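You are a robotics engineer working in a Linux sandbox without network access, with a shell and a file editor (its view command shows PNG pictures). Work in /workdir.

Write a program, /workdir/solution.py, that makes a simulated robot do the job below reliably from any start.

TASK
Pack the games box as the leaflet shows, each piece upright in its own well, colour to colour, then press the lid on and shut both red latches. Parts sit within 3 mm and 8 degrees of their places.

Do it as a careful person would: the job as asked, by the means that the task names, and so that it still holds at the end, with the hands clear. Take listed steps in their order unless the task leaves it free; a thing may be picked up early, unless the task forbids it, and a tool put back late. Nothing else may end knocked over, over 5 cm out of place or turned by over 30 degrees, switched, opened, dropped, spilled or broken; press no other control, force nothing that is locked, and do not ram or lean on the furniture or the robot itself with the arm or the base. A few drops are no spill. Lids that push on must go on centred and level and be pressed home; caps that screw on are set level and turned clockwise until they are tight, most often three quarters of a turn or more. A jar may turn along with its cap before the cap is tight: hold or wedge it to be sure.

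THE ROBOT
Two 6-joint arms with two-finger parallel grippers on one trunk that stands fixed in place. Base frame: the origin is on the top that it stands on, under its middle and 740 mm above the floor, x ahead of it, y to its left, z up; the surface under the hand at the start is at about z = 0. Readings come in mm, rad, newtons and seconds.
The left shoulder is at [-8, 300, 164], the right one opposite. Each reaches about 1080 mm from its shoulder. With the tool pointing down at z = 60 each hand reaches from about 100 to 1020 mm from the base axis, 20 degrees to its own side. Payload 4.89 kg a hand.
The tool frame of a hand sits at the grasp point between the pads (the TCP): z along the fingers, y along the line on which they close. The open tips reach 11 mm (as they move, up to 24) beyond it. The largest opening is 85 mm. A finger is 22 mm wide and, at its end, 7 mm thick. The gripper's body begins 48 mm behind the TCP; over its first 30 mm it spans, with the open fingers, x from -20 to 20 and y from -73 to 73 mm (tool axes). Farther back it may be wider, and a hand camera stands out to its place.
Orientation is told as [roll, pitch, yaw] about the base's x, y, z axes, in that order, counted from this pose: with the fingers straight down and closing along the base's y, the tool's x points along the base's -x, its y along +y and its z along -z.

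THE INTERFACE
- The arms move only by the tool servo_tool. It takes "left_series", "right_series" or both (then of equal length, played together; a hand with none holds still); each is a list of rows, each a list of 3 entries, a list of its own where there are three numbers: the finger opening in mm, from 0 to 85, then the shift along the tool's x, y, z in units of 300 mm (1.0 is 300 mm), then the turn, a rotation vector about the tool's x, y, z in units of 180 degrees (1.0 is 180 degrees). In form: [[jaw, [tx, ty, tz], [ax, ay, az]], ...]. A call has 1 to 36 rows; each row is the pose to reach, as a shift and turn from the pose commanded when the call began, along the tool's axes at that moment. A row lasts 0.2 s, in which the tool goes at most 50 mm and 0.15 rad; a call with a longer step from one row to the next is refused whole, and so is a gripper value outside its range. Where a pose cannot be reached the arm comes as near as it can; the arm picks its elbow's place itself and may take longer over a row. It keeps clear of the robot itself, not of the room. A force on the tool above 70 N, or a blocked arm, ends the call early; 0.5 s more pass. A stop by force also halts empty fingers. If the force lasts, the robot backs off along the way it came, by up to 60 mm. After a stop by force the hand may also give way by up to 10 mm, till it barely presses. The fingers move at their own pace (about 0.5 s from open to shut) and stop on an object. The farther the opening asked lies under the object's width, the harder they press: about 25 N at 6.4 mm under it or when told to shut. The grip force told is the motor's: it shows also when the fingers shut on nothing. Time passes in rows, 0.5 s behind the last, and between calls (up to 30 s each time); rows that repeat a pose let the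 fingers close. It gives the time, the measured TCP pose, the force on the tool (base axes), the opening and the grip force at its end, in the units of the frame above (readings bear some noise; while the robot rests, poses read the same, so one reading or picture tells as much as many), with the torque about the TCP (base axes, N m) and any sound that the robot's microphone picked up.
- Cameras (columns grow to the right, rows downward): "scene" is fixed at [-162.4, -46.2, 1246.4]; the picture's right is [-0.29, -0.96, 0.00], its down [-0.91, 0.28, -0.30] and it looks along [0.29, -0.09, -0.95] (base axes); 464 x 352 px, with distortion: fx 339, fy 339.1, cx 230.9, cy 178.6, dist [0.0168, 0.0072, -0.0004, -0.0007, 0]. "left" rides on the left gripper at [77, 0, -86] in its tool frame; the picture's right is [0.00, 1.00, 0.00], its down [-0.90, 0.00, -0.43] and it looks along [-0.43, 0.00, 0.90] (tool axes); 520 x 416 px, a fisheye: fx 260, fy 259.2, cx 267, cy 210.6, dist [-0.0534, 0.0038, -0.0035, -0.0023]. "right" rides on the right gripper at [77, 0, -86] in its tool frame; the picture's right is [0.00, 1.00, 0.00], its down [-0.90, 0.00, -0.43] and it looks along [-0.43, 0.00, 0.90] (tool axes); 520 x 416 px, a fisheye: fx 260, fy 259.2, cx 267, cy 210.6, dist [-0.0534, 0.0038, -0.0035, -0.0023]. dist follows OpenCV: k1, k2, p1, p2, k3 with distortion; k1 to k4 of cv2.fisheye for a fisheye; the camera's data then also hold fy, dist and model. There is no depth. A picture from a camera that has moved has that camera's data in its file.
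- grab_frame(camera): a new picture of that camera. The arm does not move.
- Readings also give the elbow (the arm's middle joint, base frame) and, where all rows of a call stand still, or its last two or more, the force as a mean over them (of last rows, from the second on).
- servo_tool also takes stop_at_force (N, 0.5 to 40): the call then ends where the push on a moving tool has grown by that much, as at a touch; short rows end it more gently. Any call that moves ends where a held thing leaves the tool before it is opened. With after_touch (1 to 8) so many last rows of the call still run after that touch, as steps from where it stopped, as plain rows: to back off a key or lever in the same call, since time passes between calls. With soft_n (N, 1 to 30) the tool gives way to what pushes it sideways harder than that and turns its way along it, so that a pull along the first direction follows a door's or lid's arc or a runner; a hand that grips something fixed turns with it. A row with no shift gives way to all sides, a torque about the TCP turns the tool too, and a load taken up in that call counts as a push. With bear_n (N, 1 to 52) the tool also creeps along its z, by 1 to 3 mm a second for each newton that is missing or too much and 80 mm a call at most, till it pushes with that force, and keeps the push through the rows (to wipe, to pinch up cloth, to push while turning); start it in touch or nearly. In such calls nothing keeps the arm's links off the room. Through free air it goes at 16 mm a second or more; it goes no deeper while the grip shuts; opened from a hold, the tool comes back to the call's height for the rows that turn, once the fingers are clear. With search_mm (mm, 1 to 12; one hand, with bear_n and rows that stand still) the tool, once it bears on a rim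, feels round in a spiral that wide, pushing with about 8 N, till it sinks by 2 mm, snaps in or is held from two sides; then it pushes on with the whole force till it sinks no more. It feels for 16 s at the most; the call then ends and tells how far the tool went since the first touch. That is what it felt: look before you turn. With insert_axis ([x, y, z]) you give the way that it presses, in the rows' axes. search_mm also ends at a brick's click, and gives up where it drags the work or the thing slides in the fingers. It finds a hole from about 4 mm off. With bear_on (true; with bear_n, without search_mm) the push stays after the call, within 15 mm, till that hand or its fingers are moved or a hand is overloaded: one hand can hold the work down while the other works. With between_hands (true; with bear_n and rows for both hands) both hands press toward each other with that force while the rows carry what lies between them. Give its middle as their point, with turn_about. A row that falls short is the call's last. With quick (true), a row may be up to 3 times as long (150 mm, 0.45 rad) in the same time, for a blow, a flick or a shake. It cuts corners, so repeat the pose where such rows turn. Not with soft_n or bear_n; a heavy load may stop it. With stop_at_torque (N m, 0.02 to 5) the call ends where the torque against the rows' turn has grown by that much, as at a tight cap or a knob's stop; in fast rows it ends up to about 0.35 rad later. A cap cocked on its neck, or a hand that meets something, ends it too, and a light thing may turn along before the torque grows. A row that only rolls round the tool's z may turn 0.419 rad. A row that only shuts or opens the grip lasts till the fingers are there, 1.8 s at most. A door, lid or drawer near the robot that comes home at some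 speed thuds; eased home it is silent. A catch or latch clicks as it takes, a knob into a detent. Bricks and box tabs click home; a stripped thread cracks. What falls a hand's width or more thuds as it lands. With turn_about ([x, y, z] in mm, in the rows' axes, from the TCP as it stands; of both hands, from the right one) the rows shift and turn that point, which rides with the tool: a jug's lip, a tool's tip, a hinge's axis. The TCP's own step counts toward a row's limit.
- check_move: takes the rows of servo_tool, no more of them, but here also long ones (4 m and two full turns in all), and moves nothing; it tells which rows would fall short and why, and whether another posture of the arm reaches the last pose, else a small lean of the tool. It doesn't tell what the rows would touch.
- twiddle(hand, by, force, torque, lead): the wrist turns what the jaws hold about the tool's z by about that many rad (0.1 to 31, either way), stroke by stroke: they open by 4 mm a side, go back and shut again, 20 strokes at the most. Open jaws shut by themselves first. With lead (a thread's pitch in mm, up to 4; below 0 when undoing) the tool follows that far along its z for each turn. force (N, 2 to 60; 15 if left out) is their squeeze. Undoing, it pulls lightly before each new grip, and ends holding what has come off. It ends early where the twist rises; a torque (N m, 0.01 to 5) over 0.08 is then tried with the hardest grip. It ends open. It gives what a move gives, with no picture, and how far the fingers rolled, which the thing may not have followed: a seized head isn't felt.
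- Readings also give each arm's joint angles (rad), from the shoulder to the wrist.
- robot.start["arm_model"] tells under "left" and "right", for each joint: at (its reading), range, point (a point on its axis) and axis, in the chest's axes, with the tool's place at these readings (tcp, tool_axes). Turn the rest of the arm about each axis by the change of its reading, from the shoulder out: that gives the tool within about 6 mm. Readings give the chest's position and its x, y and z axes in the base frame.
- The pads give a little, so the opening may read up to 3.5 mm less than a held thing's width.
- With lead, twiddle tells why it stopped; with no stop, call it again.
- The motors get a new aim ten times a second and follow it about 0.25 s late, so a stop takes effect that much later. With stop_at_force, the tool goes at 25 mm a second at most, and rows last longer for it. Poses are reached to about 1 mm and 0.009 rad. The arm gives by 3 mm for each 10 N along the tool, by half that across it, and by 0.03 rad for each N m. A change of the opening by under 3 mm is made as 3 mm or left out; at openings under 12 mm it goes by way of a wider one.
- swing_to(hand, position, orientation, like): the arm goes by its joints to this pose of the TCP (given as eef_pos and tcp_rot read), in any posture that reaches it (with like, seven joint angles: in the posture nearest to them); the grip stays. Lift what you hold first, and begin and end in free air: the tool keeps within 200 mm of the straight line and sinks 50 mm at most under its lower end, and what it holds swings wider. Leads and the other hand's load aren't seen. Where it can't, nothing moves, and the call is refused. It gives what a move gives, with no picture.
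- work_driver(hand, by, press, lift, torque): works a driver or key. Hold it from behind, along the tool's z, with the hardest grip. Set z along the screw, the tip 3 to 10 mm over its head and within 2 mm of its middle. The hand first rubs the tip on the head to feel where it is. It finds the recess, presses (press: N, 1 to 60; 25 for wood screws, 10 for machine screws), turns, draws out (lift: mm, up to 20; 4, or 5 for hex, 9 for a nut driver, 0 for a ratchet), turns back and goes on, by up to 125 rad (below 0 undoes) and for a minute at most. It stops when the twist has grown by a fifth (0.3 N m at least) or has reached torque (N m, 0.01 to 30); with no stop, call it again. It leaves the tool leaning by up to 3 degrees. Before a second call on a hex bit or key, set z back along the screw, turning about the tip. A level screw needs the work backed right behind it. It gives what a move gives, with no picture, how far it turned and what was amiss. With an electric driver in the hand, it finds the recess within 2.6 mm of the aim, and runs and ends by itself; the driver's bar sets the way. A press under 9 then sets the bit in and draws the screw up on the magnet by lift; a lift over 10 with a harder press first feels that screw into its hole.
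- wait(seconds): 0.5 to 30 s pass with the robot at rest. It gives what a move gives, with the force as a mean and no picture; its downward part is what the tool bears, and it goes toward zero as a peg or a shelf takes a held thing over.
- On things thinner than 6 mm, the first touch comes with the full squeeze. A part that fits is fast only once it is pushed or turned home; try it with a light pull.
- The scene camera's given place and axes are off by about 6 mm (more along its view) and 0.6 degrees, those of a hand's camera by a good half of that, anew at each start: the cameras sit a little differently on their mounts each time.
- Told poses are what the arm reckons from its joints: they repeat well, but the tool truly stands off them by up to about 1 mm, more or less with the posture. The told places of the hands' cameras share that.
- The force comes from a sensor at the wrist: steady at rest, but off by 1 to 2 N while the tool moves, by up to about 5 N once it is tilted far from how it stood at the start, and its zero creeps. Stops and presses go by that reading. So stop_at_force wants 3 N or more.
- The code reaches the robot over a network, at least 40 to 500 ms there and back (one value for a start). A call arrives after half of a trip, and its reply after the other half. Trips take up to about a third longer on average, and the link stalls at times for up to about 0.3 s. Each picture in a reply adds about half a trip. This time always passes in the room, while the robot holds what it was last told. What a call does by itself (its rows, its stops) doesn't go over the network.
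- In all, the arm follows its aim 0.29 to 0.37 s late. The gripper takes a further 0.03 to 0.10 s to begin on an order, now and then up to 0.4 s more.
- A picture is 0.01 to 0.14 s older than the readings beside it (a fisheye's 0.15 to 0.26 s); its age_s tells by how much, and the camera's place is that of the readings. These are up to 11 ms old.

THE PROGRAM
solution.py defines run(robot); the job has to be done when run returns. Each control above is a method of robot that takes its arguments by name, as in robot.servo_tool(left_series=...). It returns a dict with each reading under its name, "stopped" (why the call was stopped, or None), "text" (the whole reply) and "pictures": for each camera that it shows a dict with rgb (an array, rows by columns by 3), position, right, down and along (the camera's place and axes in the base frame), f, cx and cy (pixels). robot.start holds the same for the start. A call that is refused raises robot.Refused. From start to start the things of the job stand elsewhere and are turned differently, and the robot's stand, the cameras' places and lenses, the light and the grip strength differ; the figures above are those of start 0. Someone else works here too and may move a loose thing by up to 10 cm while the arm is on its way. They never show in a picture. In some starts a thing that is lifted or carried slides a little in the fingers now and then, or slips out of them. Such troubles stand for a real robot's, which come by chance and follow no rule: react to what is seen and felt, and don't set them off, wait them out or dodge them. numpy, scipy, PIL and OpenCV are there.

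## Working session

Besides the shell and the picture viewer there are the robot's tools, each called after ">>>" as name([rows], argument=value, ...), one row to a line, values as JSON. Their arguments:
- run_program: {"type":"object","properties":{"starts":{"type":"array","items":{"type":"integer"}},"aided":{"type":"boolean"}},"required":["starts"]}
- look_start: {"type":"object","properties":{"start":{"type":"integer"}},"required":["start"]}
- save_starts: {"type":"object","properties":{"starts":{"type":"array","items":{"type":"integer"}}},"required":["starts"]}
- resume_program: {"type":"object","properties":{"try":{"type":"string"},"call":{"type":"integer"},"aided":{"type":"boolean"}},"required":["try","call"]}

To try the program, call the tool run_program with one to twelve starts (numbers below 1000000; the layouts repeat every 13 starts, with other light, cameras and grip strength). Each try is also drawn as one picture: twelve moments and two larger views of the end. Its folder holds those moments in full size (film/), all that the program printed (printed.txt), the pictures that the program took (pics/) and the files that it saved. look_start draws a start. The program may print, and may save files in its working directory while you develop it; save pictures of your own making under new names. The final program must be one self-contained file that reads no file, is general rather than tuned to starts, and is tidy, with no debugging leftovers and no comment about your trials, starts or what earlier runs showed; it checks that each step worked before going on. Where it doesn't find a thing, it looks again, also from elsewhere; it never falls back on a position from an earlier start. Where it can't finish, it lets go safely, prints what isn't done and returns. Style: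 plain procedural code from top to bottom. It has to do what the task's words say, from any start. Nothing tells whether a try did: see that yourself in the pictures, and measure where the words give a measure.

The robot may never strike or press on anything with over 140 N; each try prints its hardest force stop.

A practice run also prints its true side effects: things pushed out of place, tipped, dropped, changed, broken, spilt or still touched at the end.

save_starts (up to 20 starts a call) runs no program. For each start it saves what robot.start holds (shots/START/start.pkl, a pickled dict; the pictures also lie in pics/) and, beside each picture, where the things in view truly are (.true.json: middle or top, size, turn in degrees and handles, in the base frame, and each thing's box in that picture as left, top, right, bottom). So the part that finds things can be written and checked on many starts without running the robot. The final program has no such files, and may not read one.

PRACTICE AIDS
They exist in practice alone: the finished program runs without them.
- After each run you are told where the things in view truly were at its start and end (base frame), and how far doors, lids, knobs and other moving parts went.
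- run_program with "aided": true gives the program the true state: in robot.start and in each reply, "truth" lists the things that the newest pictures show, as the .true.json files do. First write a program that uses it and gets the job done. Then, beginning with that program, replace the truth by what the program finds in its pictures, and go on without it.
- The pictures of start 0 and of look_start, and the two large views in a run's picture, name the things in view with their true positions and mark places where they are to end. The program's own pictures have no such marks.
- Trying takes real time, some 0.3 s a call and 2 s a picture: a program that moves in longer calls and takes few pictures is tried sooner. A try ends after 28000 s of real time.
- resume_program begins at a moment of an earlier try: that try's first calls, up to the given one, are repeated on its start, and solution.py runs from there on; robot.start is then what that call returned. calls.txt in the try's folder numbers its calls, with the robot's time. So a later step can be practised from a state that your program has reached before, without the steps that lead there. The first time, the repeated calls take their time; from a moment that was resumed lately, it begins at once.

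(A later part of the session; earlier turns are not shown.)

>>> run_program(starts=[200,201,202,203,204,205,206,207,208,209,210,211])

```text
start 200: the program ran to its end; ended at 771 s after 510 calls; force stops 0; side effects: none; picture: runs/057_start200/film.png
truly, at the start (base frame, mm): games box middle [263.0, 160.0, 29.0], turned -92.0 degrees; wooden insert middle [542.0, -217.0, 19.0], turned -99.0 degrees; pawn middle [445.0, 114.0, 20.0], turned 15.0 degrees; pawn middle [143.0, -209.0, 20.0], turned -87.0 degrees; die middle [363.0, -180.0, 11.0], turned 128.0 degrees; counter tub middle [393.0, 144.0, 17.0], turned 40.0 degrees; counter tub middle [257.0, -183.0, 17.0], turned 174.0 degrees; sand timer middle [-31.0, -221.0, 21.0], turned -63.0 degrees; card pack middle [287.0, -23.0, 21.0], turned 9.0 degrees; dice shaker middle [369.0, -83.0, 20.0], turned -144.0 degrees; games box lid middle [306.0, 464.0, 10.0], turned -180.0 degrees; games box leaflet middle [581.0, 150.0, 133.0], turned -89.0 degrees; tennis ball middle [343.0, -380.0, 38.0], turned 56.0 degrees; ball dish middle [343.0, -380.0, 15.0], turned -124.0 degrees; games box right latch middle [259.0, 8.0, 32.0], turned to 118.0 degrees (shut 0.0, open 120.0); games box left latch middle [267.0, 313.0, 32.0], turned to 118.0 degrees (shut 0.0, open 120.0)
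truly, at the end (base frame, mm): games box lid middle [263.0, 166.0, 55.0], turned -92.0 degrees; games box left latch middle [268.0, 299.0, 54.0], turned to -0.0 degrees (shut 0.0, open 120.0); games box right latch middle [259.0, 31.0, 54.0], turned to -0.0 degrees (shut 0.0, open 120.0); games box leaflet middle [581.0, 150.0, 133.0], turned -89.0 degrees
truly, parts that move: games box right latch turns from 0 (shut) to 120 (open) degrees: 118 at the start, -0 to 118.5 on the way, -0 at the end; games box left latch turns from 0 (shut) to 120 (open) degrees: 118 at the start, -0 to 118.7 on the way, -0 at the end
The box is packed, its lid is on and both latches are shut.

start 201: the program ran to its end; ended at 999 s after 589 calls; force stops 0; side effects: none; picture: runs/057_start201/film.png
truly, at the start (base frame, mm): games box middle [303.0, 182.0, 29.0], turned -180.0 degrees; wooden insert middle [535.0, -229.0, 19.0], turned 142.0 degrees; pawn middle [284.0, -120.0, 20.0], turned -81.0 degrees; pawn middle [55.0, -105.0, 20.0], turned 114.0 degrees; pawn middle [141.0, -142.0, 20.0], turned 30.0 degrees; pawn middle [207.0, 3.0, 20.0], turned -179.0 degrees; die middle [365.0, -219.0, 11.0], turned -48.0 degrees; die middle [180.0, -253.0, 11.0], turned 141.0 degrees; counter tub middle [66.0, -197.0, 17.0], turned -39.0 degrees; sand timer middle [382.0, 4.0, 21.0], turned 35.0 degrees; card pack middle [208.0, -115.0, 21.0], turned 108.0 degrees; dice shaker middle [292.0, -14.0, 20.0], turned -59.0 degrees; games box lid middle [281.0, 408.0, 10.0], turned -179.0 degrees; games box leaflet middle [549.0, 158.0, 133.0], turned -91.0 degrees; games box left latch middle [456.0, 182.0, 33.0], turned to 117.8 degrees (shut 0.0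, open 120.0); tennis ball middle [299.0, -393.0, 38.0], turned 78.0 degrees
truly, at the end (base frame, mm): games box lid middle [304.0, 180.0, 55.0], turned 179.0 degrees; games box left latch middle [438.0, 178.0, 54.0], turned to -0.0 degrees (shut 0.0, open 120.0); games box right latch middle [170.0, 183.0, 54.0], turned to -0.0 degrees (shut 0.0, open 120.0); games box leaflet middle [551.0, 158.0, 133.0], turned -91.0 degrees
truly, parts that move: games box left latch turns from 0 (shut) to 120 (open) degrees: 117.8 at the start, -0 to 118.6 on the way, -0 at the end; games box right latch turns from 0 (shut) to 120 (open) degrees: 118.1 at the start, -0 to 119.1 on the way, -0 at the end
Setback: the fingers missed the orange tub
The box is packed, its lid is on and both latches are shut.

start 202: the program ran to its end; ended at 1008 s after 586 calls; force stops 0; side effects: none; picture: runs/057_start202/film.png
truly, at the start (base frame, mm): games box middle [304.0, 222.0, 29.0], turned 170.0 degrees; wooden insert middle [485.0, -189.0, 19.0], turned -165.0 degrees; pawn middle [232.0, 81.0, 20.0], turned 66.0 degrees; pawn middle [334.0, -40.0, 20.0], turned -95.0 degrees; pawn middle [236.0, -250.0, 20.0], turned -57.0 degrees; pawn middle [231.0, -201.0, 20.0], turned -97.0 degrees; die middle [211.0, -103.0, 11.0], turned -19.0 degrees; counter tub middle [272.0, -32.0, 17.0], turned 86.0 degrees; die middle [297.0, -213.0, 11.0], turned 96.0 degrees; counter tub middle [379.0, -15.0, 17.0], turned -129.0 degrees; sand timer middle [195.0, 7.0, 21.0], turned 71.0 degrees; card pack middle [332.0, -128.0, 21.0], turned -81.0 degrees; dice shaker middle [162.0, -235.0, 20.0], turned 94.0 degrees; games box lid middle [317.0, 462.0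, 10.0], turned 176.0 degrees; games box leaflet middle [578.0, 172.0, 133.0], turned -90.0 degrees; games box left latch middle [454.0, 196.0, 32.0], turned to 118.1 degrees (shut 0.0, open 120.0)
truly, at the end (base frame, mm): games box middle [283.0, 222.0, 29.0], turned 170.0 degrees; wooden insert middle [283.0, 222.0, 23.0], turned 170.0 degrees; games box lid middle [283.0, 222.0, 55.0], turned 170.0 degrees; games box right latch middle [151.0, 246.0, 54.0], turned to -0.0 degrees (shut 0.0, open 120.0); games box left latch middle [415.0, 198.0, 54.0], turned to -0.0 degrees (shut 0.0, open 120.0); games box leaflet middle [578.0, 172.0, 133.0], turned -90.0 degrees
truly, parts that move: games box left latch turns from 0 (shut) to 120 (open) degrees: 118.1 at the start, -0 to 119.2 on the way, -0 at the end; games box right latch turns from 0 (shut) to 120 (open) degrees: 118.1 at the start, -0 to 119.4 on the way, -0 at the end
Setback: the fingers missed the first die
The box is packed, its lid is on and both latches are shut.

start 203: the program ran to its end; ended at 1123 s after 671 calls; force stops 0; side effects: none; picture: runs/057_start203/film.png
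truly, at the start (base frame, mm): games box middle [318.0, -19.0, 29.0], turned 0.0 degrees; wooden insert middle [493.0, -254.0, 19.0], turned 80.0 degrees; pawn middle [197.0, -323.0, 20.0], turned 89.0 degrees; pawn middle [49.0, -235.0, 20.0], turned 158.0 degrees; pawn middle [198.0, -395.0, 20.0], turned -41.0 degrees; pawn middle [94.0, -107.0, 20.0], turned -116.0 degrees; die middle [145.0, -28.0, 11.0], turned 93.0 degrees; counter tub middle [262.0, -248.0, 17.0], turned 163.0 degrees; die middle [198.0, -149.0, 11.0], turned -68.0 degrees; counter tub middle [304.0, -329.0, 17.0], turned -53.0 degrees; sand timer middle [213.0, 109.0, 21.0], turned -3.0 degrees; card pack middle [188.0, -198.0, 21.0], turned -10.0 degrees; dice shaker middle [31.0, -90.0, 20.0], turned 129.0 degrees; games box lid middle [299.0, 368.0, 10.0], turned -174.0 degrees; tennis ball middle [307.0, -458.0, 38.0], turned 102.0 degrees; games box leaflet middle [569.0, 100.0, 133.0], turned -90.0 degrees
truly, at the end (base frame, mm): games box lid middle [317.0, -18.0, 55.0], turned -179.0 degrees; games box left latch middle [183.0, -19.0, 54.0], turned to -0.0 degrees (shut 0.0, open 120.0); games box right latch middle [452.0, -17.0, 54.0], turned to -0.0 degrees (shut 0.0, open 120.0); games box leaflet middle [569.0, 100.0, 133.0], turned -90.0 degrees; tennis ball middle [307.0, -458.0, 38.0], turned 102.0 degrees; ball dish middle [307.0, -458.0, 15.0], turned -78.0 degrees
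truly, parts that move: games box right latch turns from 0 (shut) to 120 (open) degrees: 118.1 at the start, -0 to 119 on the way, -0 at the end; games box left latch turns from 0 (shut) to 120 (open) degrees: 118.1 at the start, -0 to 118.6 on the way, -0 at the end
Setback: the second die is not to be seen in its place
Setback: no clear view of the second die
Setback: it is not clear how the second die lies
Setback: it is not clear how the second die lies
The box is packed, its lid is on and both latches are shut.

start 204: the program ran to its end; ended at 778 s after 527 calls; force stops 0; side effects: none; picture: runs/057_start204/film.png
truly, at the start (base frame, mm): games box middle [275.0, 146.0, 29.0], turned -90.0 degrees; wooden insert middle [505.0, -211.0, 19.0], turned -150.0 degrees; pawn middle [208.0, -212.0, 20.0], turned 16.0 degrees; pawn middle [173.0, -158.0, 20.0], turned 99.0 degrees; pawn middle [230.0, -299.0, 20.0], turned 124.0 degrees; pawn middle [365.0, -29.0, 20.0], turned -119.0 degrees; die middle [422.0, -16.0, 11.0], turned 65.0 degrees; counter tub middle [142.0, -243.0, 17.0], turned -121.0 degrees; die middle [190.0, -342.0, 11.0], turned 98.0 degrees; counter tub middle [263.0, -129.0, 17.0], turned -154.0 degrees; sand timer middle [422.0, 118.0, 21.0], turned 140.0 degrees; card pack middle [182.0, -97.0, 21.0], turned -139.0 degrees; dice shaker middle [138.0, -9.0, 20.0], turned 167.0 degrees; games box lid middle [309.0, 451.0, 10.0], turned -178.0 degrees; games box leaflet middle [584.0, 170.0, 133.0], turned -90.0 degrees; tennis ball middle [278.0, -425.0, 38.0], turned 86.0 degrees
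truly, at the end (base frame, mm): games box lid middle [278.0, 149.0, 55.0], turned -89.0 degrees; games box left latch middle [277.0, 284.0, 54.0], turned to -0.0 degrees (shut 0.0, open 120.0); games box right latch middle [279.0, 15.0, 54.0], turned to -0.0 degrees (shut 0.0, open 120.0); games box leaflet middle [584.0, 170.0, 133.0], turned -90.0 degrees
truly, parts that move: games box left latch turns from 0 (shut) to 120 (open) degrees: 118 at the start, -0 to 119.1 on the way, -0 at the end; games box right latch turns from 0 (shut) to 120 (open) degrees: 118 at the start, -0 to 119 on the way, -0 at the end
The box is packed, its lid is on and both latches are shut.

start 205: the program ran to its end; ended at 731 s after 537 calls; force stops 0; side effects: none; picture: runs/057_start205/film.png
truly, at the start (base frame, mm): games box middle [286.0, 16.0, 29.0], turned -88.0 degrees; wooden insert middle [461.0, -321.0, 19.0], turned -81.0 degrees; pawn middle [100.0, -163.0, 20.0], turned -161.0 degrees; pawn middle [263.0, -244.0, 20.0], turned 28.0 degrees; pawn middle [203.0, -372.0, 20.0], turned -153.0 degrees; die middle [155.0, -16.0, 11.0], turned -73.0 degrees; counter tub middle [283.0, -333.0, 17.0], turned 100.0 degrees; die middle [432.0, -90.0, 11.0], turned -160.0 degrees; counter tub middle [426.0, -22.0, 17.0], turned -64.0 degrees; card pack middle [232.0, -175.0, 21.0], turned 84.0 degrees; dice shaker middle [312.0, -207.0, 20.0], turned 79.0 degrees; games box lid middle [311.0, 322.0, 10.0], turned -176.0 degrees; games box leaflet middle [585.0, 89.0, 133.0], turned -90.0 degrees; tennis ball middle [324.0, -511.0, 38.0], turned 85.0 degrees; games box right latch middle [291.0, -137.0, 32.0], turned to 118.0 degrees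 (shut 0.0, open 120.0); ball dish middle [324.0, -511.0, 15.0], turned -95.0 degrees
truly, at the end (base frame, mm): games box middle [286.0, 13.0, 29.0], turned -88.0 degrees; wooden insert middle [287.0, 11.0, 23.0], turned -88.0 degrees; games box lid middle [286.0, 13.0, 55.0], turned -88.0 degrees; games box left latch middle [281.0, 147.0, 54.0], turned to -0.0 degrees (shut 0.0, open 120.0); games box right latch middle [292.0, -122.0, 54.0], turned to -0.0 degrees (shut 0.0, open 120.0); games box leaflet middle [585.0, 89.0, 133.0], turned -90.0 degrees
truly, parts that move: games box right latch turns from 0 (shut) to 120 (open) degrees: 118 at the start, -0 to 118.5 on the way, -0 at the end; games box left latch turns from 0 (shut) to 120 (open) degrees: 118 at the start, -0 to 118.6 on the way, -0 at the end
The box is packed, its lid is on and both latches are shut.

start 206: the program ran to its end; ended at 780 s after 515 calls; force stops 0; side effects: none; picture: runs/057_start206/film.png
truly, at the start (base frame, mm): games box middle [293.0, 90.0, 29.0], turned -90.0 degrees; wooden insert middle [435.0, -205.0, 19.0], turned -91.0 degrees; pawn middle [109.0, -147.0, 20.0], turned -2.0 degrees; pawn middle [159.0, -62.0, 20.0], turned -95.0 degrees; pawn middle [224.0, -113.0, 20.0], turned 152.0 degrees; pawn middle [23.0, -176.0, 20.0], turned 105.0 degrees; die middle [282.0, -270.0, 11.0], turned 39.0 degrees; counter tub middle [446.0, -15.0, 17.0], turned 52.0 degrees; die middle [269.0, -133.0, 11.0], turned -79.0 degrees; counter tub middle [172.0, -158.0, 17.0], turned -11.0 degrees; sand timer middle [205.0, -301.0, 21.0], turned 117.0 degrees; card pack middle [135.0, 16.0, 21.0], turned 113.0 degrees; dice shaker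 middle [303.0, -195.0, 20.0], turned -116.0 degrees; games box lid middle [328.0, 395.0, 10.0], turned -178.0 degrees; games box leaflet middle [580.0, 185.0, 133.0], turned -89.0 degrees; cedar block middle [385.0, -720.0, 9.0], turned 98.0 degrees
truly, at the end (base frame, mm): games box lid middle [293.0, 88.0, 55.0], turned -90.0 degrees; games box right latch middle [293.0, -46.0, 54.0], turned to -0.0 degrees (shut 0.0, open 120.0); games box left latch middle [294.0, 223.0, 54.0], turned to -0.0 degrees (shut 0.0, open 120.0); games box leaflet middle [580.0, 185.0, 133.0], turned -89.0 degrees
truly, parts that move: games box right latch turns from 0 (shut) to 120 (open) degrees: 118 at the start, -0 to 118.5 on the way, -0 at the end; games box left latch turns from 0 (shut) to 120 (open) degrees: 118 at the start, -0 to 118.7 on the way, -0 at the end
The box is packed, its lid is on and both latches are shut.

start 207: the program ran to its end; ended at 994 s after 569 calls; force stops 0; side effects: none; picture: runs/057_start207/film.png
truly, at the start (base frame, mm): games box middle [268.0, 121.0, 29.0], turned -89.0 degrees; wooden insert middle [448.0, -201.0, 19.0], turned -89.0 degrees; pawn middle [418.0, 46.0, 20.0], turned 149.0 degrees; pawn middle [114.0, -208.0, 20.0], turned -20.0 degrees; pawn middle [161.0, -368.0, 20.0], turned -101.0 degrees; pawn middle [290.0, -110.0, 20.0], turned 11.0 degrees; die middle [228.0, -264.0, 11.0], turned -1.0 degrees; counter tub middle [341.0, -107.0, 17.0], turned -12.0 degrees; die middle [151.0, -141.0, 11.0], turned -75.0 degrees; counter tub middle [163.0, -193.0, 17.0], turned -8.0 degrees; sand timer middle [88.0, 149.0, 21.0], turned 20.0 degrees; card pack middle [415.0, 117.0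, 21.0], turned 168.0 degrees; dice shaker middle [221.0, -92.0, 20.0], turned -48.0 degrees; games box lid middle [298.0, 426.0, 10.0], turned -177.0 degrees; tennis ball middle [310.0, -350.0, 38.0], turned 87.0 degrees; ball dish middle [310.0, -350.0, 15.0], turned -93.0 degrees
truly, at the end (base frame, mm): games box lid middle [269.0, 121.0, 55.0], turned -89.0 degrees; games box left latch middle [266.0, 255.0, 54.0], turned to -0.0 degrees (shut 0.0, open 120.0); games box right latch middle [273.0, -13.0, 54.0], turned to -0.0 degrees (shut 0.0, open 120.0); games box leaflet middle [586.0, 223.0, 133.0], turned -90.0 degrees
truly, parts that move: games box right latch turns from 0 (shut) to 120 (open) degrees: 118 at the start, -0 to 119.1 on the way, -0 at the end; games box left latch turns from 0 (shut) to 120 (open) degrees: 118 at the start, -0 to 119.3 on the way, -0 at the end
Setback: the fingers missed the second die
The box is packed, its lid is on and both latches are shut.

start 208: the program ran to its end; ended at 795 s after 526 calls; force stops 0; side effects: none; picture: runs/057_start208/film.png
truly, at the start (base frame, mm): games box middle [200.0, 97.0, 29.0], turned 108.0 degrees; wooden insert middle [491.0, -269.0, 19.0], turned -37.0 degrees; pawn middle [209.0, -344.0, 20.0], turned -93.0 degrees; pawn middle [236.0, -115.0, 20.0], turned -90.0 degrees; pawn middle [246.0, -205.0, 20.0], turned 142.0 degrees; pawn middle [411.0, 100.0, 20.0], turned -169.0 degrees; die middle [40.0, -155.0, 11.0], turned 27.0 degrees; counter tub middle [179.0, -178.0, 17.0], turned -19.0 degrees; die middle [225.0, -390.0, 11.0], turned -116.0 degrees; counter tub middle [164.0, -329.0, 17.0], turned -20.0 degrees; sand timer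 middle [363.0, -37.0, 21.0], turned 81.0 degrees; card pack middle [427.0, -19.0, 21.0], turned 151.0 degrees; dice shaker middle [225.0, -286.0, 20.0], turned -5.0 degrees; games box lid middle [313.0, 409.0, 10.0], turned -172.0 degrees; games box leaflet middle [582.0, 119.0, 133.0], turned -90.0 degrees; linen box lid middle [190.0, -712.0, 10.0], turned -180.0 degrees
truly, at the end (base frame, mm): games box lid middle [201.0, 96.0, 55.0], turned 107.0 degrees; games box left latch middle [241.0, -32.0, 54.0], turned to -0.0 degrees (shut 0.0, open 120.0); games box right latch middle [160.0, 224.0, 54.0], turned to -0.0 degrees (shut 0.0, open 120.0); games box leaflet middle [582.0, 119.0, 133.0], turned -90.0 degrees
truly, parts that move: games box left latch turns from 0 (shut) to 120 (open) degrees: 118.1 at the start, -0 to 119.2 on the way, -0 at the end; games box right latch turns from 0 (shut) to 120 (open) degrees: 118.1 at the start, -0 to 119 on the way, -0 at the end
The box is packed, its lid is on and both latches are shut.

start 209: the program ran to its end; ended at 745 s after 547 calls; force stops 0; side effects: none; picture: runs/057_start209/film.png
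truly, at the start (base frame, mm): games box middle [225.0, 89.0, 29.0], turned 9.0 degrees; wooden insert middle [533.0, -212.0, 19.0], turned -177.0 degrees; pawn middle [140.0, -202.0, 20.0], turned -179.0 degrees; pawn middle [451.0, -35.0, 20.0], turned 92.0 degrees; pawn middle [72.0, -239.0, 20.0], turned -100.0 degrees; pawn middle [339.0, -105.0, 20.0], turned 18.0 degrees; die middle [89.0, -295.0, 11.0], turned -67.0 degrees; counter tub middle [429.0, 24.0, 17.0], turned -95.0 degrees; die middle [234.0, -136.0, 11.0], turned -82.0 degrees; counter tub middle [159.0, -134.0, 17.0], turned 87.0 degrees; sand timer middle [389.0, 279.0, 21.0], turned -170.0 degrees; card pack middle [157.0, -259.0, 21.0], turned -57.0 degrees; dice shaker middle [295.0, -203.0, 20.0], turned 99.0 degrees; games box lid middle [312.0, 436.0, 10.0], turned -177.0 degrees; games box leaflet middle [586.0, 175.0, 133.0], turned -90.0 degrees; games box right latch middle [375.0, 113.0, 32.0], turned to 118.1 degrees (shut 0.0, open 120.0)
truly, at the end (base frame, mm): games box middle [226.0, 109.0, 29.0], turned 10.0 degrees; games box lid middle [226.0, 109.0, 55.0], turned -170.0 degrees; games box right latch middle [358.0, 131.0, 54.0], turned to -0.0 degrees (shut 0.0, open 120.0); games box left latch middle [94.0, 86.0, 54.0], turned to -0.0 degrees (shut 0.0, open 120.0); games box leaflet middle [586.0, 175.0, 133.0], turned -90.0 degrees; tennis ball middle [284.0, -339.0, 38.0], turned 124.0 degrees; ball dish middle [284.0, -339.0, 15.0], turned -56.0 degrees
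truly, parts that move: games box right latch turns from 0 (shut) to 120 (open) degrees: 118.1 at the start, -0 to 118.8 on the way, -0 at the end; games box left latch turns from 0 (shut) to 120 (open) degrees: 118.1 at the start, -0 to 118.6 on the way, -0 at the end
The box is packed, its lid is on and both latches are shut.

start 210: the program ran to its end; ended at 3548 s after 1536 calls; force stops 3, the hardest at 70 N; side effects: none; picture: runs/057_start210/film.png
truly, at the start (base frame, mm): games box middle [255.0, 159.0, 29.0], turned -90.0 degrees; wooden insert middle [559.0, -199.0, 19.0], turned -20.0 degrees; pawn middle [242.0, -110.0, 20.0], turned 28.0 degrees; pawn middle [76.0, -187.0, 20.0], turned 72.0 degrees; pawn middle [235.0, -183.0, 20.0], turned -176.0 degrees; pawn middle [52.0, 63.0, 20.0], turned -41.0 degrees; die middle [392.0, 204.0, 11.0], turned -165.0 degrees; counter tub middle [188.0, -71.0, 17.0], turned 175.0 degrees; die middle [6.0, -243.0, 11.0], turned -161.0 degrees; counter tub middle [389.0, -19.0, 17.0], turned 164.0 degrees; sand timer middle [176.0, -9.0, 21.0], turned 120.0 degrees; card pack middle [407.0, 97.0, 21.0], turned 16.0 degrees; dice shaker middle [36.0, -81.0, 20.0], turned 31.0 degrees; games box lid middle [292.0, 464.0, 10.0], turned -178.0 degrees; games box leaflet middle [580.0, 140.0, 133.0], turned -88.0 degrees; games box left latch middle [256.0, 312.0, 32.0], turned to 118.0 degrees (shut 0.0, open 120.0)
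truly, at the end (base frame, mm): games box middle [255.0, 159.0, 29.0], turned -90.0 degrees; wooden insert middle [255.0, 159.0, 23.0], turned -91.0 degrees; pawn middle [209.0, 225.0, 28.0], turned -3.0 degrees; pawn middle [209.0, 182.0, 28.0], turned 30.0 degrees; pawn middle [208.0, 137.0, 28.0], turned 168.0 degrees; pawn middle [208.0, 93.0, 28.0], turned -41.0 degrees; die middle [392.0, 204.0, 11.0], turned -165.0 degrees; counter tub middle [256.0, 203.0, 25.0], turned -20.0 degrees; die middle [254.0, 77.0, 19.0], turned -91.0 degrees; counter tub middle [389.0, -19.0, 17.0], turned 164.0 degrees; sand timer middle [301.0, 228.0, 29.0], turned 105.0 degrees; card pack middle [407.0, 97.0, 21.0], turned 16.0 degrees; dice shaker middle [298.0, 92.0, 28.0], turned -105.0 degrees; games box lid middle [292.0, 464.0, 10.0], turned -178.0 degrees; games box right latch middle [255.0, 7.0, 32.0], turned to 118.4 degrees (shut 0.0, open 120.0); tennis ball middle [361.0, -414.0, 38.0], turned 82.0 degrees
truly, parts that move: games box left latch turns from 0 (shut) to 120 (open) degrees: 118 at the start, 118 to 118.4 on the way, 118.4 at the end; games box right latch turns from 0 (shut) to 120 (open) degrees: 118 at the start, 118 to 118.4 on the way, 118.4 at the end
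Setback: the leaflet is nowhere to be seen
Setback: the leaflet is nowhere to be seen
Setback: no room to take the first die
Setback: it is not clear how the first die lies
Setback: the right hand did not arrive: stopped in row 10 (right hand): the force on the tool passed its limit at 70 N (the readings are from after the stop); the commanded pose is now the measured one
Setback: no clear view of the first die
Setback: it is not clear how the first die lies
Setback: the right hand did not arrive: stopped in row 10 (right hand): the force on the tool passed its limit at 70 N (the readings are from after the stop); the commanded pose is now the measured one
Setback: no room to take the purple tub
Setback: the purple tub is nowhere to be seen
Setback: the purple tub is nowhere to be seen
Setback: the purple tub is nowhere to be seen
Setback: the purple tub is nowhere to be seen
Setback: the purple tub is nowhere to be seen
Setback: no room to take the card pack
Setback: the card pack is nowhere to be seen
Setback: the card pack is nowhere to be seen
Setback: the card pack is nowhere to be seen
Setback: the card pack is nowhere to be seen
Setback: the card pack is nowhere to be seen
Setback: it is not clear how the first die lies
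Setback: the right hand did not arrive: stopped in row 10 (right hand): the force on the tool passed its limit at 70 N (the readings are from after the stop); the commanded pose is now the measured one
Setback: it is not clear how the first die lies
Setback: it is not clear how the first die lies
Setback: it is not clear how the first die lies
Setback: no clear view of the first die
Not done: first die, purple tub, card pack, the check of the pieces, the lid, pressing the lid home, the latches, sliding the box back

start 211: the program ran to its end; ended at 712 s after 525 calls; force stops 0; side effects: none; picture: runs/057_start211/film.png
truly, at the start (base frame, mm): games box middle [251.0, 45.0, 29.0], turned -92.0 degrees; wooden insert middle [517.0, -343.0, 19.0], turned -164.0 degrees; pawn middle [141.0, -142.0, 20.0], turned 140.0 degrees; pawn middle [202.0, -305.0, 20.0], turned 121.0 degrees; pawn middle [397.0, -71.0, 20.0], turned 19.0 degrees; pawn middle [-11.0, -267.0, 20.0], turned -51.0 degrees; die middle [365.0, -145.0, 11.0], turned -154.0 degrees; counter tub middle [28.0, -109.0, 17.0], turned 3.0 degrees; die middle [264.0, -389.0, 11.0], turned 4.0 degrees; counter tub middle [33.0, -182.0, 17.0], turned -155.0 degrees; sand timer middle [242.0, -195.0, 21.0], turned -179.0 degrees; card pack middle [204.0, -400.0, 21.0], turned -84.0 degrees; dice shaker middle [292.0, -209.0, 20.0], turned 100.0 degrees; games box lid middle [298.0, 349.0, 10.0], turned 180.0 degrees; games box leaflet middle [571.0, 98.0, 133.0], turned -90.0 degrees; cedar block middle [385.0, -820.0, 9.0], turned 98.0 degrees
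truly, at the end (base frame, mm): games box lid middle [251.0, 44.0, 55.0], turned -93.0 degrees; games box left latch middle [257.0, 178.0, 54.0], turned to -0.0 degrees (shut 0.0, open 120.0); games box right latch middle [245.0, -90.0, 54.0], turned to -0.0 degrees (shut 0.0, open 120.0); games box leaflet middle [571.0, 98.0, 133.0], turned -90.0 degrees
truly, parts that move: games box right latch turns from 0 (shut) to 120 (open) degrees: 118 at the start, -0 to 118.4 on the way, -0 at the end; games box left latch turns from 0 (shut) to 120 (open) degrees: 118 at the start, -0 to 118.6 on the way, -0 at the end
The box is packed, its lid is on and both latches are shut.
```

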